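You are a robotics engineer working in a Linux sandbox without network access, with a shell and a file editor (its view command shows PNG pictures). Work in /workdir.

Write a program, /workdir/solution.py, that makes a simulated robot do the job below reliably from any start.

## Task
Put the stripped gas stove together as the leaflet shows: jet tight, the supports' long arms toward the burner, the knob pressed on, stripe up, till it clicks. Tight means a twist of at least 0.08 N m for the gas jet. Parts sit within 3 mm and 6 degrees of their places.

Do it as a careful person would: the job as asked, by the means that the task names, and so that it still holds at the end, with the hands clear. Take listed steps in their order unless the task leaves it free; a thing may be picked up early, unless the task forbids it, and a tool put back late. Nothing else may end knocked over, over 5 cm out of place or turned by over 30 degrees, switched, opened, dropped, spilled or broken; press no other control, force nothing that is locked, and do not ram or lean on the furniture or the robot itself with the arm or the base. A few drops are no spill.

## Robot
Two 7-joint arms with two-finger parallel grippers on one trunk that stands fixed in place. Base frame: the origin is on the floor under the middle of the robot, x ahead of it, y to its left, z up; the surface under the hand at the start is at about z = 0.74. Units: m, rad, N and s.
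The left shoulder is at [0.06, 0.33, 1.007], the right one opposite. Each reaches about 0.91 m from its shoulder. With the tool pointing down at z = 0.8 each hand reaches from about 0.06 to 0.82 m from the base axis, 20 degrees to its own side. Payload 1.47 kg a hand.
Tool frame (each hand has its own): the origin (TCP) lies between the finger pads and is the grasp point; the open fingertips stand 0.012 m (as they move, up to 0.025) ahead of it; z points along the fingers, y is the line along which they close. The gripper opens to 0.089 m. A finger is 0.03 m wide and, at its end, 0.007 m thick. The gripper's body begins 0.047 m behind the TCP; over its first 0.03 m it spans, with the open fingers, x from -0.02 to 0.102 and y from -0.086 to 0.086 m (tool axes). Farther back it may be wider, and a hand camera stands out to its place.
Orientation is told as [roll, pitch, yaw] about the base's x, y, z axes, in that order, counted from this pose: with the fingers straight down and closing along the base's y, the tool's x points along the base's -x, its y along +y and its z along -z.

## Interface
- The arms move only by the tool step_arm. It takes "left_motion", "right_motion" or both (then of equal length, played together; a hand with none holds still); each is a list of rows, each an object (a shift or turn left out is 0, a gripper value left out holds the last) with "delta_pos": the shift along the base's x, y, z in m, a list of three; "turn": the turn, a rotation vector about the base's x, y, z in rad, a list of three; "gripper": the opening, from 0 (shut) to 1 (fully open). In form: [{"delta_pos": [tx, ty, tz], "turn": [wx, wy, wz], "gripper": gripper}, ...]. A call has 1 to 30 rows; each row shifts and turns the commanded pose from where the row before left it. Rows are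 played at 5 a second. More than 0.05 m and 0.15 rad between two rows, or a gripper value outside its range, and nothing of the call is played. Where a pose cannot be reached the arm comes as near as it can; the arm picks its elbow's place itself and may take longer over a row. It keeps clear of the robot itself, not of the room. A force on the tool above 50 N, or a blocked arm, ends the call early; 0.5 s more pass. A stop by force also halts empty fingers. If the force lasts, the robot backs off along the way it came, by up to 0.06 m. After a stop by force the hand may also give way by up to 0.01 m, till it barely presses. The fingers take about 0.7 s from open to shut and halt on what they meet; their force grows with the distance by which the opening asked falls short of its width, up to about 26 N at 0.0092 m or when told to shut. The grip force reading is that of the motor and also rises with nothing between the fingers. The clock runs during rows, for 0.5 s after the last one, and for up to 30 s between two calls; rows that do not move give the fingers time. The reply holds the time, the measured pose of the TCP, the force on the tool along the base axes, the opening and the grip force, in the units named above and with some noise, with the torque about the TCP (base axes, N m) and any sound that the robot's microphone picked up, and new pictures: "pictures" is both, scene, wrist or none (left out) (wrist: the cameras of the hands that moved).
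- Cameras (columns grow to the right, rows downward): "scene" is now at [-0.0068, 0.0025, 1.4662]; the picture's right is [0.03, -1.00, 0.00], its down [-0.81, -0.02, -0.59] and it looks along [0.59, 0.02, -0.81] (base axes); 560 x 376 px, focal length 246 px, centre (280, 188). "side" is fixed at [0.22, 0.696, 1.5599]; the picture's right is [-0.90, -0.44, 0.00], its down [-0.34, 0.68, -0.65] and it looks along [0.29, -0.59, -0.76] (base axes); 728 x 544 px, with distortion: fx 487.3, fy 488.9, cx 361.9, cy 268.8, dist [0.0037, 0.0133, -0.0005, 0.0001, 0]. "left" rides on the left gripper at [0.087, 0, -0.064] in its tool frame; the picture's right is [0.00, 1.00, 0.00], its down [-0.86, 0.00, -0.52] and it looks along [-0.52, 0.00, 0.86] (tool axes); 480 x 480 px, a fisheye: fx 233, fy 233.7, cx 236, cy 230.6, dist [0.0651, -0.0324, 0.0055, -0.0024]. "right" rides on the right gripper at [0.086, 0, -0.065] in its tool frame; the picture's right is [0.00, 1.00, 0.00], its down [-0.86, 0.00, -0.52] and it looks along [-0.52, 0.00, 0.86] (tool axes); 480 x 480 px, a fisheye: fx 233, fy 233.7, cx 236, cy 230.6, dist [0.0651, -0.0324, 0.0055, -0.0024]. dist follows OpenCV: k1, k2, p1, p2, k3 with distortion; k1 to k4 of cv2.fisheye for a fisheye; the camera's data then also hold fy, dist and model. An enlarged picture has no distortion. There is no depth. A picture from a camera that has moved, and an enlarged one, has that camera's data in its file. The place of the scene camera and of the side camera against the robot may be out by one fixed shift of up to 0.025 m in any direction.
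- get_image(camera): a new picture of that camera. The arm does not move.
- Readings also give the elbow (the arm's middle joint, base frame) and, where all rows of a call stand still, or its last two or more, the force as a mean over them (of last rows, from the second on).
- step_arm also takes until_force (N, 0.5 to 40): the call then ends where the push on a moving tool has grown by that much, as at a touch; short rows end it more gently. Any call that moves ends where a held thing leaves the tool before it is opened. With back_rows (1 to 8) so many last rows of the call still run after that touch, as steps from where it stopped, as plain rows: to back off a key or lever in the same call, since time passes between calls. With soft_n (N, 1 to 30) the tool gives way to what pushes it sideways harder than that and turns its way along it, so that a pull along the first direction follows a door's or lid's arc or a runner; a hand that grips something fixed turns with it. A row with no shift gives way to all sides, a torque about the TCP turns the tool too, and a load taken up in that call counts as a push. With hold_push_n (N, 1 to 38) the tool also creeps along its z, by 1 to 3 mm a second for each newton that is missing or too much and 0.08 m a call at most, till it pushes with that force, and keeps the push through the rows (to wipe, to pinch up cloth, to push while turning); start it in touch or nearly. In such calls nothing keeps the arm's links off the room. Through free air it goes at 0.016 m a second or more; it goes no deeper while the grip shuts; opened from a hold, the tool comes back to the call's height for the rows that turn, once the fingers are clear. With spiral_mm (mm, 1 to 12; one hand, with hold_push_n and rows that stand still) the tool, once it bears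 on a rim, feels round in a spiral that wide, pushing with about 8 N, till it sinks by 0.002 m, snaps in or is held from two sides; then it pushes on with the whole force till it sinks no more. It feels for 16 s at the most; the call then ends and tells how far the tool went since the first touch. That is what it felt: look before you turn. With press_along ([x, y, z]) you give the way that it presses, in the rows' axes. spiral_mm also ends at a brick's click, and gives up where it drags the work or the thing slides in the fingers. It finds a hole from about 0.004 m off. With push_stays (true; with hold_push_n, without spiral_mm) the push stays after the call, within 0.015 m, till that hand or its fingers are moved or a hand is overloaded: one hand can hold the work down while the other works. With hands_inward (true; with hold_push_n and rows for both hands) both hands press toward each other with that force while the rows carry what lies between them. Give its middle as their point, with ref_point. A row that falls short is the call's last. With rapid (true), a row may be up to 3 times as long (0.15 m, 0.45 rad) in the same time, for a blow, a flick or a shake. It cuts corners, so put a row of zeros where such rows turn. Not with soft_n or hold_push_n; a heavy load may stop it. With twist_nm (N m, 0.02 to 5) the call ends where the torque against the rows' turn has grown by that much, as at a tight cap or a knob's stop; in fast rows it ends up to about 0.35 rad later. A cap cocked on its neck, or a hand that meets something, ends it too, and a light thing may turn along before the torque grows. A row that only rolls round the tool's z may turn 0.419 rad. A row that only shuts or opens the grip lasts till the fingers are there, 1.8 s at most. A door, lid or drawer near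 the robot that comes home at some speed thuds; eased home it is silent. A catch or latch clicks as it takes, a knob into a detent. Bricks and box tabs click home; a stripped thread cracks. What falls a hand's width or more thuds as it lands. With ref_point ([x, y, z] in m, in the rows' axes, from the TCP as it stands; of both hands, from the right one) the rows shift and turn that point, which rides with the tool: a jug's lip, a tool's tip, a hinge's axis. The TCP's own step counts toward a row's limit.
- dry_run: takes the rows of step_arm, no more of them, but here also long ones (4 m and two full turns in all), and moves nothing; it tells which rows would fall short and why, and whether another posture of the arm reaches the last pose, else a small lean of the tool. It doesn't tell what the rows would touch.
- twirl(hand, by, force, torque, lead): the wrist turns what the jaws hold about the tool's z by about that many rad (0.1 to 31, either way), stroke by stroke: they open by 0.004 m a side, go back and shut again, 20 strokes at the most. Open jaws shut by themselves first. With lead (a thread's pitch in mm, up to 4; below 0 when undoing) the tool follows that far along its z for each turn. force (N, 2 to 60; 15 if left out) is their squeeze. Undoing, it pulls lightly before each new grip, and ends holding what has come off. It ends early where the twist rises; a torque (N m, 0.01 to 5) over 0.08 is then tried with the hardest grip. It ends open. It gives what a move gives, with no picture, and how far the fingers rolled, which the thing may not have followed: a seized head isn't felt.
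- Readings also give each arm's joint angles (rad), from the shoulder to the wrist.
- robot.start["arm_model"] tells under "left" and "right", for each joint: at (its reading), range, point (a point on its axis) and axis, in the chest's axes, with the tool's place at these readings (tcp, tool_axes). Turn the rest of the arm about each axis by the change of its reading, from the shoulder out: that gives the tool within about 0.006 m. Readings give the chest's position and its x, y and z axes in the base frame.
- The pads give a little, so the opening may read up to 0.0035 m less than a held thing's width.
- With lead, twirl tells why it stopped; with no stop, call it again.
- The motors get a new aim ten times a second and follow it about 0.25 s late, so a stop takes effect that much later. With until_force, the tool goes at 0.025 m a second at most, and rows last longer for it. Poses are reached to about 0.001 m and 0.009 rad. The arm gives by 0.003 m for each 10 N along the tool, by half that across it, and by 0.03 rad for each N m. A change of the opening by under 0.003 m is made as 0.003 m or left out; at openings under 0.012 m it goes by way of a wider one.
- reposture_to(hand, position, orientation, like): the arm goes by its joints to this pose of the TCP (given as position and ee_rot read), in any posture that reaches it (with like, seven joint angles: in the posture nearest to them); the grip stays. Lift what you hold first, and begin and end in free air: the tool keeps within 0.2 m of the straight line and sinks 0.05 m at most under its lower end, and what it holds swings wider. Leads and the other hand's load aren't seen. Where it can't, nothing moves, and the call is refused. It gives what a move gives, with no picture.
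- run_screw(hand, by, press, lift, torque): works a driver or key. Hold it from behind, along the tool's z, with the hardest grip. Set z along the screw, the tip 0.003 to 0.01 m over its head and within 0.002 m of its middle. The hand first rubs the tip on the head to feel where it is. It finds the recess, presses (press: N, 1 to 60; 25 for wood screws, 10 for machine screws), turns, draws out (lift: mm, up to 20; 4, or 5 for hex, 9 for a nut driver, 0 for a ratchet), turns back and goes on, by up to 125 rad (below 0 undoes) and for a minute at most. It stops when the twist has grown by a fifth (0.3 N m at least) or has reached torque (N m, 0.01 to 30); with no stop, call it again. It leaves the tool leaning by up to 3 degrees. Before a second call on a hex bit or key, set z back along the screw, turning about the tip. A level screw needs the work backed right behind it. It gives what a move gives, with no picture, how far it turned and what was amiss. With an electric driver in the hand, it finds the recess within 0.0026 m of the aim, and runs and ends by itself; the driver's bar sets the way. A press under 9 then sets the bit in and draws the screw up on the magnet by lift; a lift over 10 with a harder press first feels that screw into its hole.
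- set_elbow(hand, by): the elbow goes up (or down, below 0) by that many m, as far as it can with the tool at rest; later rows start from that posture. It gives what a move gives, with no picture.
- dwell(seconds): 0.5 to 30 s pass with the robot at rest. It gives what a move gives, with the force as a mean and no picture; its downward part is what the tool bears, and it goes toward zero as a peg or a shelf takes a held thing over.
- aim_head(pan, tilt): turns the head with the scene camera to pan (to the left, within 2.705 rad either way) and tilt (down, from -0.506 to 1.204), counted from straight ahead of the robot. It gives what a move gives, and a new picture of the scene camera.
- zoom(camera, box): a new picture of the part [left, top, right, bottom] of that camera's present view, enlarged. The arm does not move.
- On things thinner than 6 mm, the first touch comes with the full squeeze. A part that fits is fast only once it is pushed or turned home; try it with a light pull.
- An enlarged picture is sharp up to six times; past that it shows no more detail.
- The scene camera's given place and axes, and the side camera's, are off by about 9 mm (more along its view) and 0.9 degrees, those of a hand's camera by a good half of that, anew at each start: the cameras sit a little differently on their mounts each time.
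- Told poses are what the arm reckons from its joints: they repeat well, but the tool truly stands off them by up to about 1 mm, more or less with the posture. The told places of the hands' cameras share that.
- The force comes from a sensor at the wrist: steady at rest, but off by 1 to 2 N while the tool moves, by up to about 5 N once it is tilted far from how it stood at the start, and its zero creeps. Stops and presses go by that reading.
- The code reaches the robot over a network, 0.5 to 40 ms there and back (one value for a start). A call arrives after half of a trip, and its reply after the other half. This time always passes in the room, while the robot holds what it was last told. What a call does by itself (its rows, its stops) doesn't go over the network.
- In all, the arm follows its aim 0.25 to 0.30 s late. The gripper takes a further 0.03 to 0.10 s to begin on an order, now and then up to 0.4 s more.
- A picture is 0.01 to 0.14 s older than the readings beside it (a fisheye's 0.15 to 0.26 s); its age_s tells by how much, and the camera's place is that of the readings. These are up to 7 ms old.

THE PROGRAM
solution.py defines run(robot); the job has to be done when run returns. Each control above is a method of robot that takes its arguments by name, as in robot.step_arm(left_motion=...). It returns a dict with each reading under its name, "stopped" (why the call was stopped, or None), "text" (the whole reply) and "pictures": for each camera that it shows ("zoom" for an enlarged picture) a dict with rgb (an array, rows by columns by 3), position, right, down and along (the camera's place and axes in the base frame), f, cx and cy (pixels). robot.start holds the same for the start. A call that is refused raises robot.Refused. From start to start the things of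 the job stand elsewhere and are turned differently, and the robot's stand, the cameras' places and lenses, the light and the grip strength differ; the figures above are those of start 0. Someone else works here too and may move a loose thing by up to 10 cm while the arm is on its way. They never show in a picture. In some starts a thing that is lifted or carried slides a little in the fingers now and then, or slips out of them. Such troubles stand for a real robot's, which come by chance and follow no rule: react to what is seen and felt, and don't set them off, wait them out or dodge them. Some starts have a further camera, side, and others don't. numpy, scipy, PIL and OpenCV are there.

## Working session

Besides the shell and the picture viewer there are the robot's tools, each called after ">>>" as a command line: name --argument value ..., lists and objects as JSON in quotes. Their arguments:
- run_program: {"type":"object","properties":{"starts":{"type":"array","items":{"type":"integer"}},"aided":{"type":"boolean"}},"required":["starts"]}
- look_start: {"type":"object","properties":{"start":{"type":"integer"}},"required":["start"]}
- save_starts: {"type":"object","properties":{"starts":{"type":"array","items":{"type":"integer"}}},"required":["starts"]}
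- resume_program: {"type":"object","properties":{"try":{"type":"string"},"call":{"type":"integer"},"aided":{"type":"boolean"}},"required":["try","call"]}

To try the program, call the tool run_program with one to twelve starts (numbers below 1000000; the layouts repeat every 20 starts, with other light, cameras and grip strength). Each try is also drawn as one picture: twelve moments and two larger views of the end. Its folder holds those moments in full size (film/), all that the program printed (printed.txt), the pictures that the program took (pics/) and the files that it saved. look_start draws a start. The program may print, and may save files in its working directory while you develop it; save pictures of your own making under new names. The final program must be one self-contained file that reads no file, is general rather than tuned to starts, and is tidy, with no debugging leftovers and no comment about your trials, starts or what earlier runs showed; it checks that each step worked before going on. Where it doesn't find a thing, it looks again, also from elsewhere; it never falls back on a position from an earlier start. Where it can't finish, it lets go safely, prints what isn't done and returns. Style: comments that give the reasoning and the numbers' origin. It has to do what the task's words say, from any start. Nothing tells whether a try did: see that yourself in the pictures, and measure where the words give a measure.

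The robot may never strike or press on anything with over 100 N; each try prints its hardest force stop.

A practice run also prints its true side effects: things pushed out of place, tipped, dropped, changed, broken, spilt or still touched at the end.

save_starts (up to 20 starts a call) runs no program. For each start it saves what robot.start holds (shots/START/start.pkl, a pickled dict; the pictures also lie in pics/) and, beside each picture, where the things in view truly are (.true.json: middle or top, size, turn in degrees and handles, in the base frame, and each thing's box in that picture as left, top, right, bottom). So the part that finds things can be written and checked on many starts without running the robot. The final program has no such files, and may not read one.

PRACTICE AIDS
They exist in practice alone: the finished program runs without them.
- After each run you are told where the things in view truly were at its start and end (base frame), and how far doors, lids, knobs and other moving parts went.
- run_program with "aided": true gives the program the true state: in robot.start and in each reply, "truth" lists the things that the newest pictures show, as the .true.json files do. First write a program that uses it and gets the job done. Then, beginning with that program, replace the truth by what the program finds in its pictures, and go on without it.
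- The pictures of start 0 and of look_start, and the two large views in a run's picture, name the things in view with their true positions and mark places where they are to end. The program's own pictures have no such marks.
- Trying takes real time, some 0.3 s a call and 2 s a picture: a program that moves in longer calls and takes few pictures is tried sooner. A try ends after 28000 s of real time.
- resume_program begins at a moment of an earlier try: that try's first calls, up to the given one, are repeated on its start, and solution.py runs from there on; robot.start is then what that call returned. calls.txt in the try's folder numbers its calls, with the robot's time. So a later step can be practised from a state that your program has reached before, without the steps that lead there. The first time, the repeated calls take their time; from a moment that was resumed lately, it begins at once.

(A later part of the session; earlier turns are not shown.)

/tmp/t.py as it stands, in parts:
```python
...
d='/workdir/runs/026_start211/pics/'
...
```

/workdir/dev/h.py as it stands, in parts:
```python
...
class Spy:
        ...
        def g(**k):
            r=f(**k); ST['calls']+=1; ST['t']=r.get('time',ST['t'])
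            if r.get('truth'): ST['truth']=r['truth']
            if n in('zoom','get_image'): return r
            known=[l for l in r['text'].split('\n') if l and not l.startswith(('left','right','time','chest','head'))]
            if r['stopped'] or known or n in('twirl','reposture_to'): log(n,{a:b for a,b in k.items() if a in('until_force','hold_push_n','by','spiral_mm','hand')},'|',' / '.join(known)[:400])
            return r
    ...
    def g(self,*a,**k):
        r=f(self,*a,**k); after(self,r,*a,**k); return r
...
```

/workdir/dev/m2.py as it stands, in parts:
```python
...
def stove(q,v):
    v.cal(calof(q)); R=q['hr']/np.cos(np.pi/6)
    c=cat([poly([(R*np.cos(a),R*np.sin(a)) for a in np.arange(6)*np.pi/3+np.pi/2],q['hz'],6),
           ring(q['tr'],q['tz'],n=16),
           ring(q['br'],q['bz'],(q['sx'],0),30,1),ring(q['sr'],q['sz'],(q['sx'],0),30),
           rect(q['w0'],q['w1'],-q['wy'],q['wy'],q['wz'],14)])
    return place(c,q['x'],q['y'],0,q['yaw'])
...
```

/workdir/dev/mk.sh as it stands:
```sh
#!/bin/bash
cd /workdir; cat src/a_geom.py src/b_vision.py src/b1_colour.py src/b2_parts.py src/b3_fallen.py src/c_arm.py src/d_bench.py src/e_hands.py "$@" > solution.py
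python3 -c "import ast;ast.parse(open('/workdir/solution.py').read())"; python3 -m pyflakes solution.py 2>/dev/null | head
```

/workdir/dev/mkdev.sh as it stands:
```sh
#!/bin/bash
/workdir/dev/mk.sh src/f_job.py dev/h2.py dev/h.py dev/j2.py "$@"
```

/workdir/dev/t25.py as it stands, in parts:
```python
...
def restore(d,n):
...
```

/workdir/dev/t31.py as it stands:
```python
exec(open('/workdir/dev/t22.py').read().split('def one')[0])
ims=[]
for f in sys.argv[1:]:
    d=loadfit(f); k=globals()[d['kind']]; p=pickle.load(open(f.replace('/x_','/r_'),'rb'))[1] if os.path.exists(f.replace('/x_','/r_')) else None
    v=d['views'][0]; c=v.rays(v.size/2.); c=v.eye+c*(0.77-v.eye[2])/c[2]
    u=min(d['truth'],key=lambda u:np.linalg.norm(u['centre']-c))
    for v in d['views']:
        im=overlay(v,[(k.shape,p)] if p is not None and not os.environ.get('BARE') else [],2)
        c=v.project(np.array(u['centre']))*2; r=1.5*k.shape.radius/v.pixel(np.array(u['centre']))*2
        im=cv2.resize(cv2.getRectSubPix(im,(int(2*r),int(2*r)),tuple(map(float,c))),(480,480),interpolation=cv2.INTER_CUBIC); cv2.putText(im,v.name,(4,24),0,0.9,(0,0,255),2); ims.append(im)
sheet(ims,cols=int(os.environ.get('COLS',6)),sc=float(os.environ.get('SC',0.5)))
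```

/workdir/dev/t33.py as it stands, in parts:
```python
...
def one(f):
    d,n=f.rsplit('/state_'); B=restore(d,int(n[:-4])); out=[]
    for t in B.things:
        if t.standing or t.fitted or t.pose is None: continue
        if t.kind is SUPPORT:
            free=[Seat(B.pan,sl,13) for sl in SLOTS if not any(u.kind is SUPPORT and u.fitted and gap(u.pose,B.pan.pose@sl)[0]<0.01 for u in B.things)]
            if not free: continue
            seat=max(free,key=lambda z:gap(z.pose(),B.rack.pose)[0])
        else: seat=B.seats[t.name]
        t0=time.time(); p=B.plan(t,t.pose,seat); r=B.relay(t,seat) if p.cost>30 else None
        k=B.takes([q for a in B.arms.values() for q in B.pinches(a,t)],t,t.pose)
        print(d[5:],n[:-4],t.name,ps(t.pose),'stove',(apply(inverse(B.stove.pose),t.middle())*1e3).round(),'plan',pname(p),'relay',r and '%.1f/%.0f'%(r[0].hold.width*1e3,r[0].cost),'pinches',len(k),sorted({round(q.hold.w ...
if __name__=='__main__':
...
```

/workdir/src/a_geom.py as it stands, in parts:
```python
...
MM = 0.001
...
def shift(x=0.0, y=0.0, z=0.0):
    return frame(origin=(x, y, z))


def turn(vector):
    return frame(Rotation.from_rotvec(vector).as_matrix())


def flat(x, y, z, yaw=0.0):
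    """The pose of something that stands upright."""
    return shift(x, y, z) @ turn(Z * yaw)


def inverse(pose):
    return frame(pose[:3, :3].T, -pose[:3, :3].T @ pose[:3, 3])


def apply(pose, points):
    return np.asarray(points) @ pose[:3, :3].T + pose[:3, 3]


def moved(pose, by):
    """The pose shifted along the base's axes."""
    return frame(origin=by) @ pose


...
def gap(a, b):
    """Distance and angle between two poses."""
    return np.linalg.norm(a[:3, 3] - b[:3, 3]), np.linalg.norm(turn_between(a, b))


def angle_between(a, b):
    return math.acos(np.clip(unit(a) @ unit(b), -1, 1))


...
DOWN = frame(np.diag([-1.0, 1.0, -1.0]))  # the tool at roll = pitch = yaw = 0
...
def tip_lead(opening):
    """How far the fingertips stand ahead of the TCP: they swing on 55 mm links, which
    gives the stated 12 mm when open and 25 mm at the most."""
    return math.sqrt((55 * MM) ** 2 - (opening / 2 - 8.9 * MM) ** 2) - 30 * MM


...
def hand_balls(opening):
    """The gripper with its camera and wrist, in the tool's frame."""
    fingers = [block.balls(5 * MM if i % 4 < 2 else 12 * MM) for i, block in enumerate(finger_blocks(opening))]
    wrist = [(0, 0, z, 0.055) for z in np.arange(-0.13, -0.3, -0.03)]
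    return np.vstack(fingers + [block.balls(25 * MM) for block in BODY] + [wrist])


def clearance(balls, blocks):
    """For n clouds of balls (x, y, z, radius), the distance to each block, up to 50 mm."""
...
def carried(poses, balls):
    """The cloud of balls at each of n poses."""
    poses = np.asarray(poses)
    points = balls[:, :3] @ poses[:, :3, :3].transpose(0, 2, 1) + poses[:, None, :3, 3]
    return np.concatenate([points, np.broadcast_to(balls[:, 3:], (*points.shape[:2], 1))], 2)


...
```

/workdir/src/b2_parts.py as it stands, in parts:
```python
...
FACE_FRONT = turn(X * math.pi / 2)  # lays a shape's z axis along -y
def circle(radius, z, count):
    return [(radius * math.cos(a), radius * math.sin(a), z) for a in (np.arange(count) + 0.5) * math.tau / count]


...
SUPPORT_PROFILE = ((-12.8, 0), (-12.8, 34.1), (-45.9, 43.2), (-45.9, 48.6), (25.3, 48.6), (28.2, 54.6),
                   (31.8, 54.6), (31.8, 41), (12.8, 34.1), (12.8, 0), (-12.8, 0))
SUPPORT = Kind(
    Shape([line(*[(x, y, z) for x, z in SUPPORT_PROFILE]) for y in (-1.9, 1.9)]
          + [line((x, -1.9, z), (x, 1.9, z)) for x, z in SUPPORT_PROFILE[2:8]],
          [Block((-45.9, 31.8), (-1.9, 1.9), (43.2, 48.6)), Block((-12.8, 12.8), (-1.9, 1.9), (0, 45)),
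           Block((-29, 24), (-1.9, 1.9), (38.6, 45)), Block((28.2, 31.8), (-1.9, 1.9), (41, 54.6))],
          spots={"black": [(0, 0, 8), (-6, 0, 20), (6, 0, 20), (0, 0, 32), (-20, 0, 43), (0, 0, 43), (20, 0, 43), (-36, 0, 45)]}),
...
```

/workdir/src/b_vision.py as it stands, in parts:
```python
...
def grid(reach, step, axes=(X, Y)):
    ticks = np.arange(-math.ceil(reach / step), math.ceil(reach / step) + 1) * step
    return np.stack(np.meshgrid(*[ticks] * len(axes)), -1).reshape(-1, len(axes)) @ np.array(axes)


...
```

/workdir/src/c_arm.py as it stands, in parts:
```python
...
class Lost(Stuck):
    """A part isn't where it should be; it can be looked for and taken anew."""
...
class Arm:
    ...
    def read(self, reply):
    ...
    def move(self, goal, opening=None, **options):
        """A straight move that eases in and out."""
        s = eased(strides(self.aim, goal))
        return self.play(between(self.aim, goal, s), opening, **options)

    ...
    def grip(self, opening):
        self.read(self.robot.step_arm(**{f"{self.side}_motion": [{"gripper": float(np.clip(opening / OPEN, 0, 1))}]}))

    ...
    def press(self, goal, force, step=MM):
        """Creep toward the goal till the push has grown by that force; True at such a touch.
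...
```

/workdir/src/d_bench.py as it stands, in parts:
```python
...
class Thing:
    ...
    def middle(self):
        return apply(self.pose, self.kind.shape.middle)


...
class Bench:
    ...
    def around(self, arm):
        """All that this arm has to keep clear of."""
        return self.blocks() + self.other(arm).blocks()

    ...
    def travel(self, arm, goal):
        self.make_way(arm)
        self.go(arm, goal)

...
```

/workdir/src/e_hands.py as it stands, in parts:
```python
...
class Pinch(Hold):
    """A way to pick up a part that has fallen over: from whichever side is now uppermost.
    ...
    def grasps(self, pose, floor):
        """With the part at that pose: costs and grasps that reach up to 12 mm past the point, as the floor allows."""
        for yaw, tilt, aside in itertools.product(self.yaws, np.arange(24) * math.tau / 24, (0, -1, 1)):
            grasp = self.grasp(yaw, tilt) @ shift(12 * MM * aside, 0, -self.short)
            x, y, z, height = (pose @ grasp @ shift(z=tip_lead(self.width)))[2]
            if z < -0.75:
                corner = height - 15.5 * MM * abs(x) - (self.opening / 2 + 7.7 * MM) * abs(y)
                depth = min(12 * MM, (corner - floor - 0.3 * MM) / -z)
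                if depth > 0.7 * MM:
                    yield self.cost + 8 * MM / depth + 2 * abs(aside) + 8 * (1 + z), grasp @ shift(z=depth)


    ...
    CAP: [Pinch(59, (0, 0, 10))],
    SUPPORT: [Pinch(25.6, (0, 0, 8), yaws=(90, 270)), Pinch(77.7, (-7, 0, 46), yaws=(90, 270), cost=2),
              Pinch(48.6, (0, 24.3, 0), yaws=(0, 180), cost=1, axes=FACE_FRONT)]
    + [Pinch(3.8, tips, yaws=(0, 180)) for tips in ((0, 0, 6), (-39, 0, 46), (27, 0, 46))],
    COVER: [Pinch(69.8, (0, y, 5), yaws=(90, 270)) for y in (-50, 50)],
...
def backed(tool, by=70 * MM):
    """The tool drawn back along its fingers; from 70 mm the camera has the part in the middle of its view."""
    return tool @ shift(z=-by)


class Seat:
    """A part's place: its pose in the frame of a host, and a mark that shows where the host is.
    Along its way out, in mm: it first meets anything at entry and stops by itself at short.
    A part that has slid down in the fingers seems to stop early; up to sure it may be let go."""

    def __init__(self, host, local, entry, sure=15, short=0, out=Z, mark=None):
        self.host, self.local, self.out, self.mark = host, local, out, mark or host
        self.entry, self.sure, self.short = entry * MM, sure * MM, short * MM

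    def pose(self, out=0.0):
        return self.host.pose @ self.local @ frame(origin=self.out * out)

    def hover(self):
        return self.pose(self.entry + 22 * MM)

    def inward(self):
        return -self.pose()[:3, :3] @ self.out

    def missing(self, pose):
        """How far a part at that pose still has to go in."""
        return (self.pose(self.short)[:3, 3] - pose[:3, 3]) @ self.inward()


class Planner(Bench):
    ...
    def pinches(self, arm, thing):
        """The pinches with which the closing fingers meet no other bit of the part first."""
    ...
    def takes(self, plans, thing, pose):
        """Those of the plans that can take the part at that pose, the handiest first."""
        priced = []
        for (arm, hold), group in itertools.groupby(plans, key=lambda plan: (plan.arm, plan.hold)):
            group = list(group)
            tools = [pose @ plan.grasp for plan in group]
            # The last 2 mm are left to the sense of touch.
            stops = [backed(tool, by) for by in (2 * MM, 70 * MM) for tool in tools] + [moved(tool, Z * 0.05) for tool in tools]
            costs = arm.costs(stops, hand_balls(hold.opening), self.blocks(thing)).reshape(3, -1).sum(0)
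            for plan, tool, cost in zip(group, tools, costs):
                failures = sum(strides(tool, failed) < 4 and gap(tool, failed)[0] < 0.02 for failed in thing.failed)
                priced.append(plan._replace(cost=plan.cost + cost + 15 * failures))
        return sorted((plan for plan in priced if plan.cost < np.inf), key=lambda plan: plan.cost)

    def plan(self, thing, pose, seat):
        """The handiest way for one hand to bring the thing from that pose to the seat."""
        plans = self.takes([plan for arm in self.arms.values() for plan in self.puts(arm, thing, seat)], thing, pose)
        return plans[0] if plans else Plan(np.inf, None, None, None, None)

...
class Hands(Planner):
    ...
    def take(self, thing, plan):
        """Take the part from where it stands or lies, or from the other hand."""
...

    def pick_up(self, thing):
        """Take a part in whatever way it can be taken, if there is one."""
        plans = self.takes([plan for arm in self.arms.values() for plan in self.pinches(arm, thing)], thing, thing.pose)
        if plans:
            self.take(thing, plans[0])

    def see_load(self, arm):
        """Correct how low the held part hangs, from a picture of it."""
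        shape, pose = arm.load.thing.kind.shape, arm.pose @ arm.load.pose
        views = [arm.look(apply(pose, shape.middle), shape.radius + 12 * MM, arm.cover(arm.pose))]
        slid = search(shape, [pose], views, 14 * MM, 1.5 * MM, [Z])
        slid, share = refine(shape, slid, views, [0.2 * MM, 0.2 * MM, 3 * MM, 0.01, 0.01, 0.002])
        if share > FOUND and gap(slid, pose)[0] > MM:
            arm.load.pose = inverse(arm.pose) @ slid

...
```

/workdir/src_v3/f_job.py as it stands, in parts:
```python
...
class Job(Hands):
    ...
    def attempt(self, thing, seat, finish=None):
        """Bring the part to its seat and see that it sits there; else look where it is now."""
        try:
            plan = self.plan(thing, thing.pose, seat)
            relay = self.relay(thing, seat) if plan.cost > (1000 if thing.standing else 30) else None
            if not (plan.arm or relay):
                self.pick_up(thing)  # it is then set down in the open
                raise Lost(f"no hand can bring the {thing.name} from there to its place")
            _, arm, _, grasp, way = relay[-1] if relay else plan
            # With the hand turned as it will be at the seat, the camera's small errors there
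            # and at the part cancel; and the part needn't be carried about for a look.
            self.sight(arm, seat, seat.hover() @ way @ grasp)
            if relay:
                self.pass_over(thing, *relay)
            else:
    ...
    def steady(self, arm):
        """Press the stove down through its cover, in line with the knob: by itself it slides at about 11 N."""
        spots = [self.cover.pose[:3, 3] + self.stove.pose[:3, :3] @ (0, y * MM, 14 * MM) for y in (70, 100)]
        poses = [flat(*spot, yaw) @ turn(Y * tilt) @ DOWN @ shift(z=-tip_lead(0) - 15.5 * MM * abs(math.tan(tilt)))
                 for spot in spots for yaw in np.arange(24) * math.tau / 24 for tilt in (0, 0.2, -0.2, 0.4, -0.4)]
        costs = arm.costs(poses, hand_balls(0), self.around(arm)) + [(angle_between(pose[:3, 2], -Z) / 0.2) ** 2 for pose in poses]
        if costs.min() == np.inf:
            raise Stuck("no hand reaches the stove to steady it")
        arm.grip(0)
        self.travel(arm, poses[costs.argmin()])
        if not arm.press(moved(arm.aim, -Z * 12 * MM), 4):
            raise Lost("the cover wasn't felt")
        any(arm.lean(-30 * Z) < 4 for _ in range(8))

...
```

```bash
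cd /workdir; python3 - <<'E'
def sub(f,a,b,c=1):
    s=open(f).read(); assert s.count(a)>=1,(f,a); open(f,'w').write(s.replace(a,b,c))
f='src/e_hands.py'
sub(f,'''        for yaw, tilt, aside in itertools.product(self.yaws, np.arange(24) * math.tau / 24, (0, -1, 1)):
            grasp = self.grasp(yaw, tilt) @ shift(12 * MM * aside, 0, -self.short)
''','''        asides = np.linspace(-1, 1, 7 if len(self.yaws) == 2 else 3)  # a round part has choice enough
        for yaw, tilt, aside in itertools.product(self.yaws, np.arange(24) * math.tau / 24, asides):
            grasp = self.grasp(yaw, tilt) @ shift(12 * MM * aside, 0, -self.short)
''')
sub(f,'''    SUPPORT: [Pinch(25.6, (0, 0, 8), yaws=(90, 270)), Pinch(77.7, (-7, 0, 46), yaws=(90, 270), cost=2),
              Pinch(48.6, (0, 24.3, 0), yaws=(0, 180), cost=1, axes=FACE_FRONT)]
''','''    SUPPORT: [Pinch(25.6, (0, 0, 8), yaws=(90, 270)), Pinch(77.7, (-7, 0, 46), yaws=(90, 270), cost=12)]
    + [Pinch(48.6, (x, 24.3, 0), yaws=(0, 180), cost=1 + abs(x) / 5, axes=FACE_FRONT) for x in (0, -10)]
''')
sub(f,'''                priced.append(plan._replace(cost=plan.cost + cost + 15 * failures))
''','''                priced.append(plan._replace(cost=plan.cost + cost + (0, 15, np.inf)[min(2, failures)]))
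''')
sub(f,'''class Seat:''','''def pokes(spots):
    """Poses in which the lowest edge of the shut fingers touches one of the spots, and what their lean costs."""
    ways = list(itertools.product(spots, np.arange(12) * math.tau / 12, (0, 0.2, -0.2, 0.45, -0.45)))
    poses = [flat(*spot, yaw) @ turn(Y * tilt) @ DOWN @ shift(15.5 * MM * np.sign(tilt), 0, -tip_lead(0)) for spot, yaw, tilt in ways]
    return np.array(poses), np.array([(tilt / 0.2) ** 2 for _, _, tilt in ways])


class Seat:''')
s=open(f).read()
a=s.index('    def pick_up(self'); b=s.index('    def see_load(self')
s=s[:a]+'''    def free(self, thing):
        """Pick a part up in whatever way it can be taken, or else drag it."""
        plans = self.takes([plan for arm in self.arms.values() for plan in self.pinches(arm, thing)], thing, thing.pose)
        if plans:
            self.take(thing, plans[0])
        else:
            self.drag(thing)

    def drag(self, thing):
        """Where no fingers fit round a part, their tips press on it lightly and draw it
        30 mm toward more room, and rather toward the robot than away."""
        balls, blocks = thing.kind.balls, self.blocks(thing)
        ways = np.array(circle(30 * MM, 0, 12))
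        room = clearance(carried([moved(thing.pose, way + Z * 4 * MM) for way in ways], balls), blocks)
        way = ways[(((1 - room / 0.05) ** 2).sum(1) + ways[:, 0] / 0.3).argmin()]
        spots = thing.middle() + grid(thing.kind.shape.radius / 4, thing.kind.shape.radius / 4)
        points = apply(thing.pose, balls[:, :3])
        nearest = [points[np.linalg.norm((points - spot)[:, :2], axis=1).argsort()[:12]] for spot in spots]
        poses, leans = pokes([near[near[:, 2].argmax()] for near in nearest])
        leans += [15 * sum(gap(pose, failed)[0] < 0.02 for failed in thing.failed) for pose in poses]
        costs = {arm: leans + sum(arm.costs([moved(pose, by) for pose in poses], hand_balls(0), blocks)
                                  for by in (Z * MM, Z * MM + way, Z * 0.05)) for arm in self.arms.values()}
        arm = min(costs, key=lambda arm: costs[arm].min())
        if costs[arm].min() == np.inf:
            raise Lost(f"no hand gets at the {thing.name}")
        pose = poses[costs[arm].argmin()]
        thing.failed.append(pose)
        arm.grip(0)
        self.travel(arm, moved(pose, Z * 20 * MM))
        if arm.press(moved(pose, -Z * 12 * MM), 2):
            arm.move(moved(arm.aim, -Z * 1.5 * MM))  # some 3 N more
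            arm.press(moved(arm.aim, way), 7, 2 * MM)  # the stove would slide at 11 N
        arm.move(moved(arm.aim, Z * 50 * MM))

'''+s[b:]
open(f,'w').write(s)
f='src/f_job.py'
sub(f,"self.pick_up(thing)  # it is then set down in the open","self.free(thing)  # if taken, it is then set down in the open")
sub(f,'''        poses = [flat(*spot, yaw) @ turn(Y * tilt) @ DOWN @ shift(z=-tip_lead(0) - 15.5 * MM * abs(math.tan(tilt)))
                 for spot in spots for yaw in np.arange(24) * math.tau / 24 for tilt in (0, 0.2, -0.2, 0.4, -0.4)]
        costs = arm.costs(poses, hand_balls(0), self.around(arm)) + [(angle_between(pose[:3, 2], -Z) / 0.2) ** 2 for pose in poses]
''','''        poses, leans = pokes(spots)
        costs = leans + arm.costs(poses, hand_balls(0), self.around(arm))
''')
sub('src/e_hands.py','np.arange(12) * math.tau / 12, (0, 0.2, -0.2, 0.45, -0.45)','np.arange(24) * math.tau / 24, (0, 0.2, -0.2, 0.45, -0.45)')
E
cat >> dev/t33.py <<'E'
E
python3 - <<'E'
s=open('/workdir/dev/t33.py').read()
s=s.replace("        print(d[5:]","""        dr=''
        if not k:
            class Done(Exception): pass
            def tv(a,g): raise Done('%s at %s lean %.0f'%(a.side,(apply(inverse(B.stove.pose),apply(g,Z*tip_lead(0)))*1e3).round(),math.degrees(angle_between(g[:3,2],-Z))))
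            B.travel=tv
            for a in B.arms.values(): a.grip=lambda o:None
            try: B.drag(t)
            except (Done,Lost) as e: dr=str(e)
        print(dr,d[5:]""")
open('/workdir/dev/t33.py','w').write(s)
E
export OMP_NUM_THREADS=1; cd runs; python3 ../dev/t33.py '029_start1018/state_[23]*.pkl' '029_start5008/state_400.pkl' '029_start5009/state_477.pkl' '029_start5016/state_[34]*.pkl' '028_start1010/state_317.pkl' 2>&1 | cut -c1-200; cd ..; python3 dev/t20.py 0 1 2 3 4 5 6 7 8 9 | cut -c1-220
```

```text
 tart1018 208 jet (411 148 772 t114) stove [-25.  -6.  29.] plan -- relay 16.0/9 pinches 105 [16.0] 5s
 tart1018 232 jet (425 149 770 t90) stove [-27.  -5.  31.] plan -- relay None pinches 44 [16.0] 6s
 tart1018 272 jet (425 149 770 t90) stove [-27.  -6.  30.] plan -- relay None pinches 48 [16.0] 6s
no hand gets at the jet tart1018 315 jet (425 149 770 t90) stove [-27.  -6.  30.] plan -- relay None pinches 0 [] 9s
no hand gets at the support tart5008 400 support (508 34 757 t85) stove [154.  29.  18.] plan -- relay None pinches 0 [] 12s
left at [221.  -4.  35.] lean 0 tart5009 477 support (594 -18 753 t93) stove [237. -18.  11.] plan -- relay None pinches 0 [] 9s
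left at [-17. -58.  89.] lean 0 tart5016 329 support (491 223 802 t76) stove [  2. -70.  66.] plan -- relay None pinches 0 [] 8s
left at [-16. -58.  89.] lean 0 tart5016 352 support (491 223 802 t75) stove [  2. -70.  66.] plan -- relay None pinches 0 [] 9s
 tart5016 398 support (491 223 803 t77) stove [  2. -70.  67.] plan -- relay 25.6/21 pinches 4 [25.6] 3s
 tart5016 458 support (474 147 797 t1) stove [ 58. -59.  84.] plan l0/0 relay None pinches 342 [3.8, 77.7] 2s
left at [-27. -47.  91.] lean 11 tart5016 375 support (491 223 801 t76) stove [  2. -70.  66.] plan -- relay None pinches 0 [] 8s
 tart5016 497 support (491 223 803 t77) stove [  3. -70.  67.] plan -- relay 25.6/19 pinches 8 [25.6] 3s
right at [168. 232.  61.] lean 26 tart1010 317 cup (811 -77 755 t70) stove [165. 226.  24.] plan -- relay None pinches 0 [] 3s
left at [-16. -58.  90.] lean 0 tart5016 458 support (491 223 803 t77) stove [  2. -70.  67.] plan -- relay None pinches 0 [] 9s
0 l0/1 l0/0 l0/0 r0/0 l0/0 r0/0 | l10/1 r0/0 r0/0 r0/0 | r0/0 l0/0 steady [153.  70. 108.] 0 13s
1 l0/1 l0/0 l0/0 r10/1 l0/0 l0/0 | l0/0 r0/0 >l0/0 r0/0 r0/1 | r0/0 r0/0 steady [153. 100. 108.] 0 17s
2 l0/1 l0/0 l0/0 r10/1 l0/0 l0/0 | l0/0 l10/1 l0/0 l0/0 | r0/0 r0/0 steady [153. 100. 108.] 0 14s
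3 l0/1 l0/0 l0/0 r10/1 l0/0 l10/1 | r10/2 r20/4 r0/0 r10/1 | r0/0 r0/0 steady [153. 100. 108.] 0 13s
4 l0/1 l0/0 l0/0 r10/1 l0/0 r10/1 | r0/0 >l0/0 r10/2 >l0/0 r30/11 r*30/18 | r0/0 l0/0 steady [153.  70. 108.] 0 24s
5 l0/1 l0/0 l0/0 l0/0 l0/0 l0/0 | l10/1 r20/5 r0/0 r0/1 | r0/0 r0/0 steady [153. 100. 108.] 0 14s
6 l0/1 l0/0 l0/0 r20/3 l0/0 l10/1 | l20/4 l20/6 r0/0 r*20/13 | r0/0 r0/0 steady [162.  95. 111.] 11 11s
7 l0/1 l0/0 l0/0 l0/0 l0/0 l0/0 | l10/2 l10/3 r0/0 r0/1 | r10/1 r0/0 steady [153. 100. 108.] 0 13s
8 l0/1 l0/0 l0/0 r0/0 l0/0 r0/0 | r0/0 r10/3 r0/0 r0/0 | r0/0 l0/0 steady [153. 100. 108.] 0 13s
9 l0/1 l0/0 l0/0 l10/1 l0/0 l0/0 | r0/0 >l0/0 r0/0 >l0/0 r0/0 r*20/13 | r0/2 r0/0 steady [163.  97. 111.] 11 21s
```

```bash
cd /workdir; export OMP_NUM_THREADS=1; cat > /tmp/a.py <<'E'
exec(open('/workdir/dev/t25.py').read())
B=restore('runs/029_start5008',400); t=[t for t in B.things if not t.standing and t.kind is SUPPORT][0]
S=inverse(B.stove.pose); print((S@t.pose).round(3))
print((apply(S@t.pose,np.array([(x,0,z) for x,z in SUPPORT_PROFILE])*MM)*1e3).round())
a=B.arms['left']; bl=B.blocks(t)
for p in B.pinches(a,t):
    tool=t.pose@backed(p.grasp,0.002); r=clearance(carried([tool],hand_balls(p.hold.opening)),bl)[0]
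    if r.min()>-0.008: print(p.hold.width,(apply(S@tool,Z*tip_lead(p.hold.width))*1e3).round(),(S@tool)[:3,2].round(2),(S@tool)[:3,1].round(2),round(r.min()*1e3,1),r.argmin())
E
python3 /tmp/a.py | head -40; grep -n "DROP\|TROUBLE\|examine" runs/029_start5008/log.txt | cut -c1-250 | sed -n 3,8p
```

```text
[[ 0.03  0.09  1.    0.13]
 [-0.98 -0.18  0.04  0.02]
 [ 0.18 -0.98  0.08  0.02]
 [ 0.    0.    0.    1.  ]]
[[126.  34.  15.]
 [160.  35.  18.]
 [169.  68.  12.]
 [174.  68.  13.]
 [176.  -2.  26.]
 [182.  -4.  27.]
 [182.  -8.  27.]
 [168.  -8.  26.]
 [161.  10.  22.]
 [127.   9.  19.]
 [126.  34.  15.]]
0.0256 [147.  22.  18.] [ 0.09 -0.18 -0.98] [-0.03  0.98 -0.18] -2.0 2
0.0256 [143.  22.  18.] [ 0.09 -0.18 -0.98] [-0.03  0.98 -0.18] -5.0 2
0.0256 [131.  22.  19.] [-0.17 -0.18 -0.97] [-0.03  0.98 -0.18] -5.9 2
0.0256 [126.  23.  26.] [-0.64 -0.15 -0.75] [-0.03  0.98 -0.18] -7.2 2
0.0256 [126.  23.  26.] [-0.64 -0.15 -0.75] [ 0.03 -0.98  0.18] -7.2 2
0.0256 [131.  22.  19.] [-0.17 -0.18 -0.97] [ 0.03 -0.98  0.18] -5.9 2
0.0256 [143.  22.  18.] [ 0.09 -0.18 -0.98] [ 0.03 -0.98  0.18] -5.0 2
0.0256 [147.  22.  18.] [ 0.09 -0.18 -0.98] [ 0.03 -0.98  0.18] -2.0 2
227:[351 496] DROP support (528.7 34.5 887.7 | 0.2 -0.6 -169.2)
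228:[353 498] !!! TROUBLE Lost('the support slipped from the fingers') [('left', array([ 300.3,  500. , 1079.9]), 0.0696), ('right', array([528.4,  35.1, 940.6]), 0.0)]
255:[382 529]  examine 059_SUPPORT 0.07 (528.3 -31.0 784.7 | 3.3 -146.5 -10.5) 35s [([0.517, 0.007, 0.756], 90), ([0.564, -0.21, 0.775], 0), ([0.603, -0.217, 0.775], 0), ([0.643, -0.223, 0.775], 0)]
263:[400 577]  examine 060_SUPPORT 0.44 (508.1 34.3 756.5 | 13.4 -117.5 127.9) 55s [([0.517, 0.007, 0.756], 90), ([0.564, -0.21, 0.775], 0), ([0.603, -0.217, 0.775], 0), ([0.643, -0.223, 0.775], 0)]
267:[400 577] !!! TROUBLE Lost('no hand can bring the support from there to its place') [('left', array([ 299.9,  500. , 1079.7]), 0.0696), ('right', array([ 515.6,  -91. , 1080. ]), 0.012)]
293:[428 636]  examine 062_SUPPORT 0.03 (461.0 63.7 819.0 | -167.7 8.7 39.1) 49s [([0.517, 0.007, 0.756], 90), ([0.564, -0.21, 0.775], 0), ([0.603, -0.217, 0.775], 0), ([0.643, -0.223, 0.775], 0)]
```

```bash
cd /workdir; export OMP_NUM_THREADS=1; cat > /tmp/a.py <<'E'
exec(open('/workdir/dev/t25.py').read())
B=restore('runs/029_start5008',400); thing=t=[t for t in B.things if not t.standing and t.kind is SUPPORT][0]
S=inverse(B.stove.pose)
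balls, blocks = thing.kind.balls, B.blocks(thing)
ways = np.array(circle(30 * MM, 0, 12))
room = clearance(carried([moved(thing.pose, way + Z * 4 * MM) for way in ways], balls), blocks)
print(np.c_[ways@S[:3,:3].T*1e3,room.min(1)*1e3,((1 - room / 0.05) ** 2).sum(1)].round(1))
E
python3 /tmp/a.py
```

```text
[[ -7.7  29.    0.   -2.4   4.6]
 [-21.1  21.3  -0.   -8.8   4.7]
 [-28.9   7.9  -0.   -6.7   4.3]
 [-29.   -7.7  -0.   -6.7   4.2]
 [-21.3 -21.1  -0.   -8.6   4.3]
 [ -7.9 -28.9  -0.   -2.7   4.3]
 [  7.7 -29.   -0.   -1.3   3.6]
 [ 21.1 -21.3   0.   -1.3   3. ]
 [ 28.9  -7.9   0.    0.8   2.6]
 [ 29.    7.7   0.    0.7   2.7]
 [ 21.3  21.1   0.   -1.5   3.1]
 [  7.9  28.9   0.   -1.5   3.8]]
```

```bash
cd /workdir; python3 - <<'E'
def sub(f,a,b,c=1):
    s=open(f).read(); assert s.count(a)>=1,(f,a); open(f,'w').write(s.replace(a,b,c))
f='src/e_hands.py'
sub(f,'''        room = clearance(carried([moved(thing.pose, way + Z * 4 * MM) for way in ways], balls), blocks)
        way = ways[(((1 - room / 0.05) ** 2).sum(1) + ways[:, 0] / 0.3).argmin()]
''','''        rooms = np.array([clearance(carried([moved(thing.pose, s * way + Z * 4 * MM) for way in ways], balls), blocks)
                          for s in np.linspace(0, 1, 11)])
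        blocked = np.maximum.accumulate(rooms < np.minimum(2 * MM, rooms[0] - MM)).any(2)
        way = ways[(blocked.sum(0) / 3 + ((1 - rooms[-1] / 0.05) ** 2).sum(1) + ways[:, 0] / 0.3).argmin()]
''')
sub(f,"for by in (Z * MM, Z * MM + way, Z * 0.05))","for by in (Z * MM, Z * MM + way / 2, Z * 0.05))")
E
export OMP_NUM_THREADS=1; cd runs; python3 ../dev/t33.py '029_start5008/state_400.pkl' '029_start5009/state_477.pkl' '029_start5016/state_329.pkl' '028_start1010/state_317.pkl' 2>&1 | cut -c1-200; cd ..; dev/mkdev.sh dev/inj.py
```

```text
left at [221.  -4.  35.] lean 0 tart5009 477 support (594 -18 753 t93) stove [237. -18.  11.] plan -- relay None pinches 0 [] 10s
left at [144.  15.  42.] lean 0 tart5008 400 support (508 34 757 t85) stove [154.  29.  18.] plan -- relay None pinches 0 [] 13s
right at [168. 232.  61.] lean 26 tart1010 317 cup (811 -77 755 t70) stove [165. 226.  24.] plan -- relay None pinches 0 [] 4s
left at [ -2. -72.  90.] lean 0 tart5016 329 support (491 223 802 t76) stove [  2. -70.  66.] plan -- relay None pinches 0 [] 9s
```

>>> run_program --starts '[1003,2004,3006,4017]' --aided true

```text
start 1003: the program ran to its end; ended at 1679 s after 1096 calls; force stops 0; side effects: none; picture: runs/030_start1003/film.png
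truly, at the start (base frame, m): stripped gas stove middle [0.531, 0.14, 0.779], turned -90.0 degrees; spark igniter middle [0.388, 0.384, 0.78], turned -84.0 degrees; drip pan middle [0.59, 0.46, 0.754], turned -95.0 degrees; burner cup middle [0.699, -0.354, 0.766], turned -131.0 degrees; burner crown middle [0.373, 0.518, 0.756], turned -84.0 degrees; burner cap middle [0.436, -0.274, 0.748], turned 153.0 degrees; canister bay cover middle [0.586, -0.101, 0.753], turned 94.0 degrees; pan support middle [0.542, -0.223, 0.775], turned -90.0 degrees; pan support middle [0.582, -0.223, 0.775], turned -90.0 degrees; pan support middle [0.622, -0.223, 0.775], turned -90.0 degrees; pan support middle [0.662, -0.223, 0.775], turned -90.0 degrees; gas jet middle [0.382, 0.434, 0.757], turned -84.0 degrees; gas knob middle [0.387, -0.103, 0.768], turned -72.0 degrees; support rack middle [0.602, -0.23, 0.751], turned -90.0 degrees; knob rest middle [0.392, -0.102, 0.746], turned -72.0 degrees; heat cover middle [0.592, -0.5, 0.751], turned -90.0 degrees
truly, at the end (base frame, m): stripped gas stove middle [0.53, 0.14, 0.779], turned -90.0 degrees; spark igniter middle [0.537, 0.119, 0.794], turned -98.0 degrees; drip pan middle [0.537, 0.161, 0.807], turned -90.0 degrees; burner cup middle [0.537, 0.161, 0.795], turned 170.0 degrees; burner crown middle [0.537, 0.161, 0.823], turned -136.0 degrees; burner cap middle [0.537, 0.162, 0.833], turned -168.0 degrees; canister bay cover middle [0.536, 0.008, 0.823], turned -90.0 degrees; pan support middle [0.477, 0.22, 0.823], turned 135.0 degrees; pan support middle [0.478, 0.102, 0.823], turned -135.0 degrees; pan support middle [0.597, 0.102, 0.823], turned -45.0 degrees; pan support middle [0.596, 0.221, 0.823], turned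 45.0 degrees; gas jet middle [0.536, 0.161, 0.779], turned -95.0 degrees; gas knob middle [0.388, 0.014, 0.781], turned -90.0 degrees; burner parts board middle [0.379, 0.458, 0.753], turned -84.0 degrees; upper baking plate middle [0.42, -0.657, 0.766], turned -90.0 degrees; heat cover middle [0.592, -0.5, 0.751], turned -90.0 degrees
Looking again: the fingers met something on their way to the jet.
Looking again: the jet slipped from the fingers.
Looking again: the cup slipped from the fingers.
Looking again: the right hand has no free way.
Looking again: the support slipped from the fingers.
Looking again: the cover slipped from the fingers.
Looking again: the knob slipped from the fingers.
The stove is together.

start 2004: the program ran to its end; ended at 1403 s after 945 calls; force stops 0; side effects: none; picture: runs/030_start2004/film.png
truly, at the start (base frame, m): stripped gas stove middle [0.581, 0.136, 0.779], turned -175.0 degrees; spark igniter middle [0.521, 0.363, 0.78], turned -94.0 degrees; drip pan middle [0.727, 0.45, 0.754], turned -109.0 degrees; burner cup middle [0.631, -0.351, 0.766], turned 173.0 degrees; burner crown middle [0.53, 0.498, 0.756], turned -94.0 degrees; burner cap middle [0.606, -0.257, 0.748], turned -37.0 degrees; canister bay cover middle [0.602, -0.088, 0.753], turned -90.0 degrees; pan support middle [0.735, -0.201, 0.775], turned -111.0 degrees; pan support middle [0.773, -0.215, 0.775], turned -111.0 degrees; pan support middle [0.81, -0.229, 0.775], turned -111.0 degrees; pan support middle [0.848, -0.243, 0.775], turned -111.0 degrees; gas jet middle [0.524, 0.413, 0.757], turned -94.0 degrees; gas knob middle [0.474, -0.197, 0.768], turned -72.0 degrees; knob rest middle [0.479, -0.195, 0.746], turned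 -72.0 degrees; upper baking plate middle [0.52, -0.657, 0.766], turned -90.0 degrees; heat cover middle [0.692, -0.5, 0.751], turned -90.0 degrees
truly, at the end (base frame, m): stripped gas stove middle [0.581, 0.136, 0.779], turned -175.0 degrees; spark igniter middle [0.562, 0.128, 0.794], turned -140.0 degrees; drip pan middle [0.603, 0.133, 0.807], turned -175.0 degrees; burner cup middle [0.603, 0.132, 0.795], turned 173.0 degrees; burner crown middle [0.604, 0.132, 0.823], turned -132.0 degrees; burner cap middle [0.605, 0.132, 0.833], turned -47.0 degrees; canister bay cover middle [0.451, 0.118, 0.823], turned 5.0 degrees; pan support middle [0.539, 0.187, 0.823], turned 140.0 degrees; pan support middle [0.658, 0.197, 0.823], turned 49.0 degrees; pan support middle [0.549, 0.069, 0.823], turned -130.0 degrees; pan support middle [0.667, 0.079, 0.823], turned -40.0 degrees; gas jet middle [0.603, 0.132, 0.779], turned -45.0 degrees; gas knob middle [0.474, -0.197, 0.768], turned -72.0 degrees; burner parts board middle [0.526, 0.438, 0.753], turned -94.0 degrees; upper baking plate middle [0.52, -0.657, 0.766], turned -90.0 degrees
Looking again: the igniter slipped from the fingers.
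Looking again: the crown slipped from the fingers.
Looking again: the cap slipped from the fingers.
Looking again: the support slipped from the fingers.
Looking again: the cover slipped from the fingers.
Looking again: the fingers didn't close on the cover.
Looking again: the fingers didn't close on the cover.
Stopped: the left hand didn't get there. Not done: cover, knob.

start 3006: the program ran to its end; ended at 1732 s after 1118 calls; force stops 0; side effects: none; picture: runs/030_start3006/film.png
truly, at the start (base frame, m): stripped gas stove middle [0.531, 0.24, 0.779], turned -90.0 degrees; spark igniter middle [0.363, 0.484, 0.78], turned -92.0 degrees; drip pan middle [0.579, 0.555, 0.754], turned -80.0 degrees; burner cup middle [0.735, -0.042, 0.766], turned 1.0 degrees; burner crown middle [0.368, 0.619, 0.756], turned -92.0 degrees; burner cap middle [0.452, -0.252, 0.748], turned 129.0 degrees; canister bay cover middle [0.542, 0.005, 0.753], turned -90.0 degrees; pan support middle [0.606, -0.165, 0.775], turned -83.0 degrees; pan support middle [0.646, -0.161, 0.775], turned -83.0 degrees; pan support middle [0.686, -0.156, 0.775], turned -83.0 degrees; pan support middle [0.725, -0.151, 0.775], turned -83.0 degrees; gas jet middle [0.365, 0.534, 0.757], turned -92.0 degrees; gas knob middle [0.416, -0.086, 0.768], turned -98.0 degrees; knob rest middle [0.421, -0.087, 0.746], turned -98.0 degrees
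truly, at the end (base frame, m): stripped gas stove middle [0.53, 0.239, 0.779], turned -90.0 degrees; spark igniter middle [0.537, 0.219, 0.794], turned -130.0 degrees; drip pan middle [0.536, 0.26, 0.807], turned -90.0 degrees; burner cup middle [0.537, 0.26, 0.795], turned 18.0 degrees; burner crown middle [0.538, 0.259, 0.823], turned -144.0 degrees; burner cap middle [0.537, 0.26, 0.833], turned -171.0 degrees; canister bay cover middle [0.535, 0.108, 0.823], turned -90.0 degrees; pan support middle [0.477, 0.319, 0.823], turned 135.0 degrees; pan support middle [0.496, -0.217, 0.742], turned 95.0 degrees; pan support middle [0.477, 0.201, 0.823], turned -135.0 degrees; pan support middle [0.596, 0.201, 0.823], turned -45.0 degrees; gas jet middle [0.536, 0.26, 0.779], turned -105.0 degrees; gas knob middle [0.388, 0.113, 0.781], turned -90.0 degrees; burner parts board middle [0.366, 0.559, 0.753], turned -92.0 degrees; upper baking plate middle [0.42, -0.557, 0.766], turned -90.0 degrees; heat cover middle [0.592, -0.4, 0.751], turned -90.0 degrees
Looking again: the drip pan slipped from the fingers.
Looking again: the support slipped from the fingers.
Looking again: the support doesn't go in.
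Looking again: the support slipped from the fingers.
Looking again: the fingers didn't close on the support.
Looking again: no hand can bring the support from there to its place.
Looking again: no hand can bring the support from there to its place.
Looking again: the support slipped from the fingers.
The stove is together.

start 4017: the program ran to its end; ended at 1426 s after 958 calls; force stops 0; side effects: none; picture: runs/030_start4017/film.png
truly, at the start (base frame, m): stripped gas stove middle [0.531, 0.14, 0.779], turned -90.0 degrees; spark igniter middle [0.4, 0.388, 0.78], turned -85.0 degrees; drip pan middle [0.611, 0.451, 0.754], turned -173.0 degrees; burner cup middle [0.687, -0.361, 0.766], turned 160.0 degrees; burner crown middle [0.388, 0.522, 0.756], turned -85.0 degrees; burner cap middle [0.462, -0.311, 0.748], turned -40.0 degrees; canister bay cover middle [0.553, -0.103, 0.753], turned -84.0 degrees; pan support middle [0.656, -0.24, 0.775], turned -73.0 degrees; pan support middle [0.695, -0.228, 0.775], turned -73.0 degrees; pan support middle [0.733, -0.217, 0.775], turned -73.0 degrees; pan support middle [0.771, -0.205, 0.775], turned -73.0 degrees; gas jet middle [0.396, 0.438, 0.757], turned -85.0 degrees; gas knob middle [0.421, -0.205, 0.768], turned -76.0 degrees; knob rest middle [0.426, -0.204, 0.746], turned -76.0 degrees; heat cover middle [0.592, -0.5, 0.751], turned -90.0 degrees; support rack middle [0.716, -0.229, 0.751], turned -73.0 degrees
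truly, at the end (base frame, m): stripped gas stove middle [0.531, 0.14, 0.779], turned -90.0 degrees; spark igniter middle [0.537, 0.12, 0.794], turned -100.0 degrees; drip pan middle [0.537, 0.161, 0.807], turned -90.0 degrees; burner cup middle [0.538, 0.161, 0.795], turned -145.0 degrees; burner crown middle [0.538, 0.161, 0.823], turned -138.0 degrees; burner cap middle [0.538, 0.161, 0.833], turned 33.0 degrees; canister bay cover middle [0.536, 0.009, 0.823], turned -90.0 degrees; pan support middle [0.478, 0.102, 0.823], turned -135.0 degrees; pan support middle [0.478, 0.221, 0.823], turned 135.0 degrees; pan support middle [0.597, 0.221, 0.823], turned 45.0 degrees; pan support middle [0.596, 0.102, 0.823], turned -45.0 degrees; gas jet middle [0.537, 0.161, 0.779], turned -114.0 degrees; gas knob middle [0.389, 0.014, 0.781], turned -90.0 degrees; burner parts board middle [0.394, 0.463, 0.753], turned -85.0 degrees; upper baking plate middle [0.42, -0.657, 0.766], turned -90.0 degrees; knob rest middle [0.427, -0.203, 0.746], turned -76.0 degrees
Looking again: the cup has moved.
Looking again: the cap slipped from the fingers.
Looking again: the cover slipped from the fingers.
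Looking again: the knob slipped from the fingers.
The stove is together.
```

```bash
cd /workdir; cut -c1-210 runs/030_start2004/log.txt | grep -v "reposture\|     now\|step_arm\|vantage\|twirl\|  lean" | sed -n '/DROP cover/,$p' | grep -v END | head -100
```

```text
[804 1195] DROP cover (450.1 120.9 839.6 | -0.2 -0.2 -175.2)
[806 1197] !!! TROUBLE Lost('the cover slipped from the fingers') [('left', array([ 300.1,  500.2, 1080.3]), 0.018), ('right', array([450.4, 120. , 877.7]), 0.0)]
[809 1200]   grip 12.0 -> 12.1 F [-0.1 -0.5  0.3]
[817 1210] travel right [ 300.  -449.8 1080.7] q [-0.74 -1.14  0.    2.67  0.37  1.22 -0.8 ] err 0.7
[821 1218] travel left [ 502.7  131.9 1080. ] q [ 0.5  -0.32  0.01  2.21 -0.34  0.81  0.69] err 0.4
[823 1218]  fit 097_PAN 0.91 (601.7 132.6 792.8 | -0.1 -0.1 -175.5) d [-0.1   0.01 -0.36] T [0.603, 0.133, 0.807] y-175.0 t0 z0.793
[826 1222] travel left [ 290.4  250.6 1080.3] q [ 0.56 -1.28  0.02  2.72 -0.27  1.25  0.59] err 0.3
[831 1228] travel left [ 290.3   -9.  1080.4] q [ 1.16 -0.41  0.05  2.24 -0.51  1.17  1.37] err 0.6
[836 1233] travel left [ 430.5  120.9 1080.2] q [ 0.62 -0.51  0.02  2.36 -0.38  0.89  0.82] err 0.4
[837 1233]  examine 098_COVER 1.15 (449.2 117.5 842.4 | -174.6 -8.8 -8.6) 12s [([0.451, 0.119, 0.823], 0)]
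[837 1233] found cover (449.2 117.5 842.4 | -174.6 -8.8 -8.6) 0.7640449438202247
[837 1233] ===== cover
[837 1233]   relay ('right', 69.8, np.float64(0.8), '(-0.0 -50.0 -1.5 | -0.0 -0.0 -90.0)', 'meet', '(380.0 133.3 930.0 | -29.6 -110.4 -110.4)', 13.700000000000001, np.float64(0.1))
[840 1254] travel left [448.5 161.2 977.3] q [ 0.35 -0.16  0.06  2.18  0.01  1.11  2.05] err 0.6
[842 1254]  fit 099_PAN 0.89 (602.8 133.0 793.0 | -0.1 -0.1 -175.5) d [ 0.02 -0.19  0.2 ] T [0.603, 0.133, 0.807] y-175.0 t0 z0.793
[843 1255]   grip 77.8 -> 77.9 F [ 0.2 -0.7  0.3]
[847 1264] travel left [ 300.2  499.7 1080.2] q [-0.94 -0.98  0.02  2.6   0.46  1.22 -1.03] err 0.4
[851 1273] travel right [491.4 166.  922.8] q [ 0.83  0.58  0.03  1.41 -0.04  1.02 -0.8 ] err 0.4
[856 1276] travel right [437.4 160.5 917.4] q [ 0.88  0.45  0.05  1.63 -0.05  0.94 -0.72] err 0.2
[858 1276]  fit 100_COVER 0.65 (449.7 115.9 840.2 | -175.3 -6.4 -7.2) d [-0.08  0.35  0.46] T [0.451, 0.119, 0.823] y5.0 t0 z0.81
[860 1281]   press False (6, 0.004) short [-0.49  0.15 -0.03] F [ 0.2 -0.3  0.2] M [0.05 0.05 0.03]
[862 1283]   grip 59.8 -> 59.9 F [ 0.3 -0.4  0.5]
[863 1284] !!! TROUBLE Lost("the fingers didn't close on the cover") [('left', array([ 300.2,  499.7, 1080.2]), 0.018), ('right', array([445.1, 165.8, 845.4]), 0.0599)]
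[866 1287]   grip 71.9 -> 72.0 F [ 0.2 -0.6  0.4]
[874 1297] travel right [ 299.6 -449.9 1080.4] q [-0.74 -1.13 -0.01  2.67  0.36  1.23 -0.8 ] err 0.6
[878 1305] travel left [ 502.9  133.  1080.4] q [ 0.49 -0.32  0.01  2.22 -0.34  0.8   0.69] err 0.4
[880 1305]  fit 101_PAN 0.93 (601.8 132.5 792.7 | -0.1 -0.1 -175.6) d [-0.25 -0.1  -0.24] T [0.603, 0.133, 0.807] y-175.0 t0 z0.793
[883 1309] travel left [ 291.4  247.6 1079.5] q [ 0.56 -1.27  0.02  2.72 -0.27  1.25  0.6 ] err 0.7
[888 1315] travel left [ 290.9  -13.1 1079.8] q [ 1.21 -0.4   0.01  2.23 -0.52  1.17  1.39] err 0.4
[893 1320] travel left [ 430.9  117.1 1080.1] q [ 0.62 -0.5   0.03  2.35 -0.38  0.89  0.83] err 0.2
[894 1320]  examine 102_COVER 1.11 (448.5 117.0 842.5 | -174.3 -8.7 -9.2) 12s [([0.451, 0.119, 0.823], 0)]
[894 1320] found cover (448.5 117.0 842.5 | -174.3 -8.7 -9.2) 0.7640449438202247
[894 1320] ===== cover
[894 1320]   relay ('left', 69.8, np.float64(0.9), '(0.0 -50.0 -1.5 | 0.0 -0.0 90.0)', 'meet', '(380.0 166.7 930.0 | 52.4 -90.7 90.7)', 13.700000000000001, np.float64(0.0))
[898 1342] travel left [ 299.7  500.2 1079.9] q [-0.94 -0.97  0.01  2.6   0.46  1.22 -1.03] err 0.4
[902 1352] travel right [488.9 160.9 927.3] q [ 0.84  0.69  0.02  1.18 -0.01  1.28 -0.79] err 0.3
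[904 1352]  fit 103_PAN 0.89 (603.1 132.6 793.1 | -0.1 -0.1 -175.5) d [-0.36  0.13  0.39] T [0.603, 0.133, 0.807] y-175.0 t0 z0.793
[905 1353]   grip 77.8 -> 77.9 F [-2.3  0.3 -0.6]
[909 1362] travel right [ 299.9 -449.5 1080.2] q [-0.74 -1.13 -0.    2.67  0.36  1.23 -0.8 ] err 0.5
[913 1370] travel left [490.2 164.7 923.6] q [-0.2  -0.02  0.62  2.2  -0.15  0.91 -0.96] err 0.4
[919 1374] travel left [436.  159.4 917.8] q [ 0.46 -0.16  0.02  2.38 -0.17  0.89 -0.88] err 0.3
[921 1374]  fit 104_COVER 0.66 (447.8 120.2 839.6 | -176.7 -6.0 -18.5) d [-1.35 -0.03  0.44] T [0.451, 0.119, 0.823] y5.0 t0 z0.81
[923 1380]   press False (6, 0.004) short [-0.78  0.66 -0.68] F [-1.3 -0.1 -0.2] M [ 0.05 -0.22  0.  ]
[925 1382]   grip 59.8 -> 60.8 F [-4.6  0.1  8.1]
[926 1383] !!! TROUBLE Lost("the fingers didn't close on the cover") [('left', array([443.8, 169. , 846.9]), 0.0608), ('right', array([ 299.9, -449.5, 1080.2]), 0.072)]
[928 1385]   grip 72.8 -> 73.3 F [-1.  -0.1 -0.2]
[942 1403] travel left [ 299.8  500.2 1079.7] q [-0.94 -0.97  0.02  2.6   0.45  1.22 -1.02] err 0.4
```

```bash
cd /workdir; export OMP_NUM_THREADS=1; cut -c1-260 runs/030_start2004/log.txt | grep -v "     now\|END" | tail -14; sed -i 's/twins=d\[.a.\]\[0\] if d.get(.a.) else \[\]/twins=d["a"][0] if d.get("a") else []/' dev/t30.py; python3 dev/t30.py 'runs/030_start2004/x_*COVER*'; SC=0.6 COLS=3 python3 dev/t31.py runs/030_start2004/x_098_COVER.pkl
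```

```text
[905 1353]   grip 77.8 -> 77.9 F [-2.3  0.3 -0.6]
[907 1360] reposture_to {'hand': 'right'} | 
[909 1362] travel right [ 299.9 -449.5 1080.2] q [-0.74 -1.13 -0.    2.67  0.36  1.23 -0.8 ] err 0.5
[911 1368] reposture_to {'hand': 'left'} | 
[913 1370] travel left [490.2 164.7 923.6] q [-0.2  -0.02  0.62  2.2  -0.15  0.91 -0.96] err 0.4
[917 1372] reposture_to {'hand': 'left'} | 
[919 1374] travel left [436.  159.4 917.8] q [ 0.46 -0.16  0.02  2.38 -0.17  0.89 -0.88] err 0.3
[921 1374]  fit 104_COVER 0.66 (447.8 120.2 839.6 | -176.7 -6.0 -18.5) d [-1.35 -0.03  0.44] T [0.451, 0.119, 0.823] y5.0 t0 z0.81
[923 1380]   press False (6, 0.004) short [-0.78  0.66 -0.68] F [-1.3 -0.1 -0.2] M [ 0.05 -0.22  0.  ]
[925 1382]   grip 59.8 -> 60.8 F [-4.6  0.1  8.1]
[926 1383] !!! TROUBLE Lost("the fingers didn't close on the cover") [('left', array([443.8, 169. , 846.9]), 0.0608), ('right', array([ 299.9, -449.5, 1080.2]), 0.072)]
[928 1385]   grip 72.8 -> 73.3 F [-1.  -0.1 -0.2]
[940 1401] reposture_to {'hand': 'left'} | 
[942 1403] travel left [ 299.8  500.2 1079.7] q [-0.94 -0.97  0.02  2.6   0.45  1.22 -1.02] err 0.4
030:2004/x_102_COVER 1.11 WRONG off 2 err [-1. -0.  3.] tilt 172/0 | 1.11/0.79@0 1.11/0.79@420 12s
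030:2004/x_098_COVER 1.15 WRONG off 1 err [-0. -0.  3.] tilt 172/0 | 1.15/0.85@0 1.15/0.85@420 13s
```

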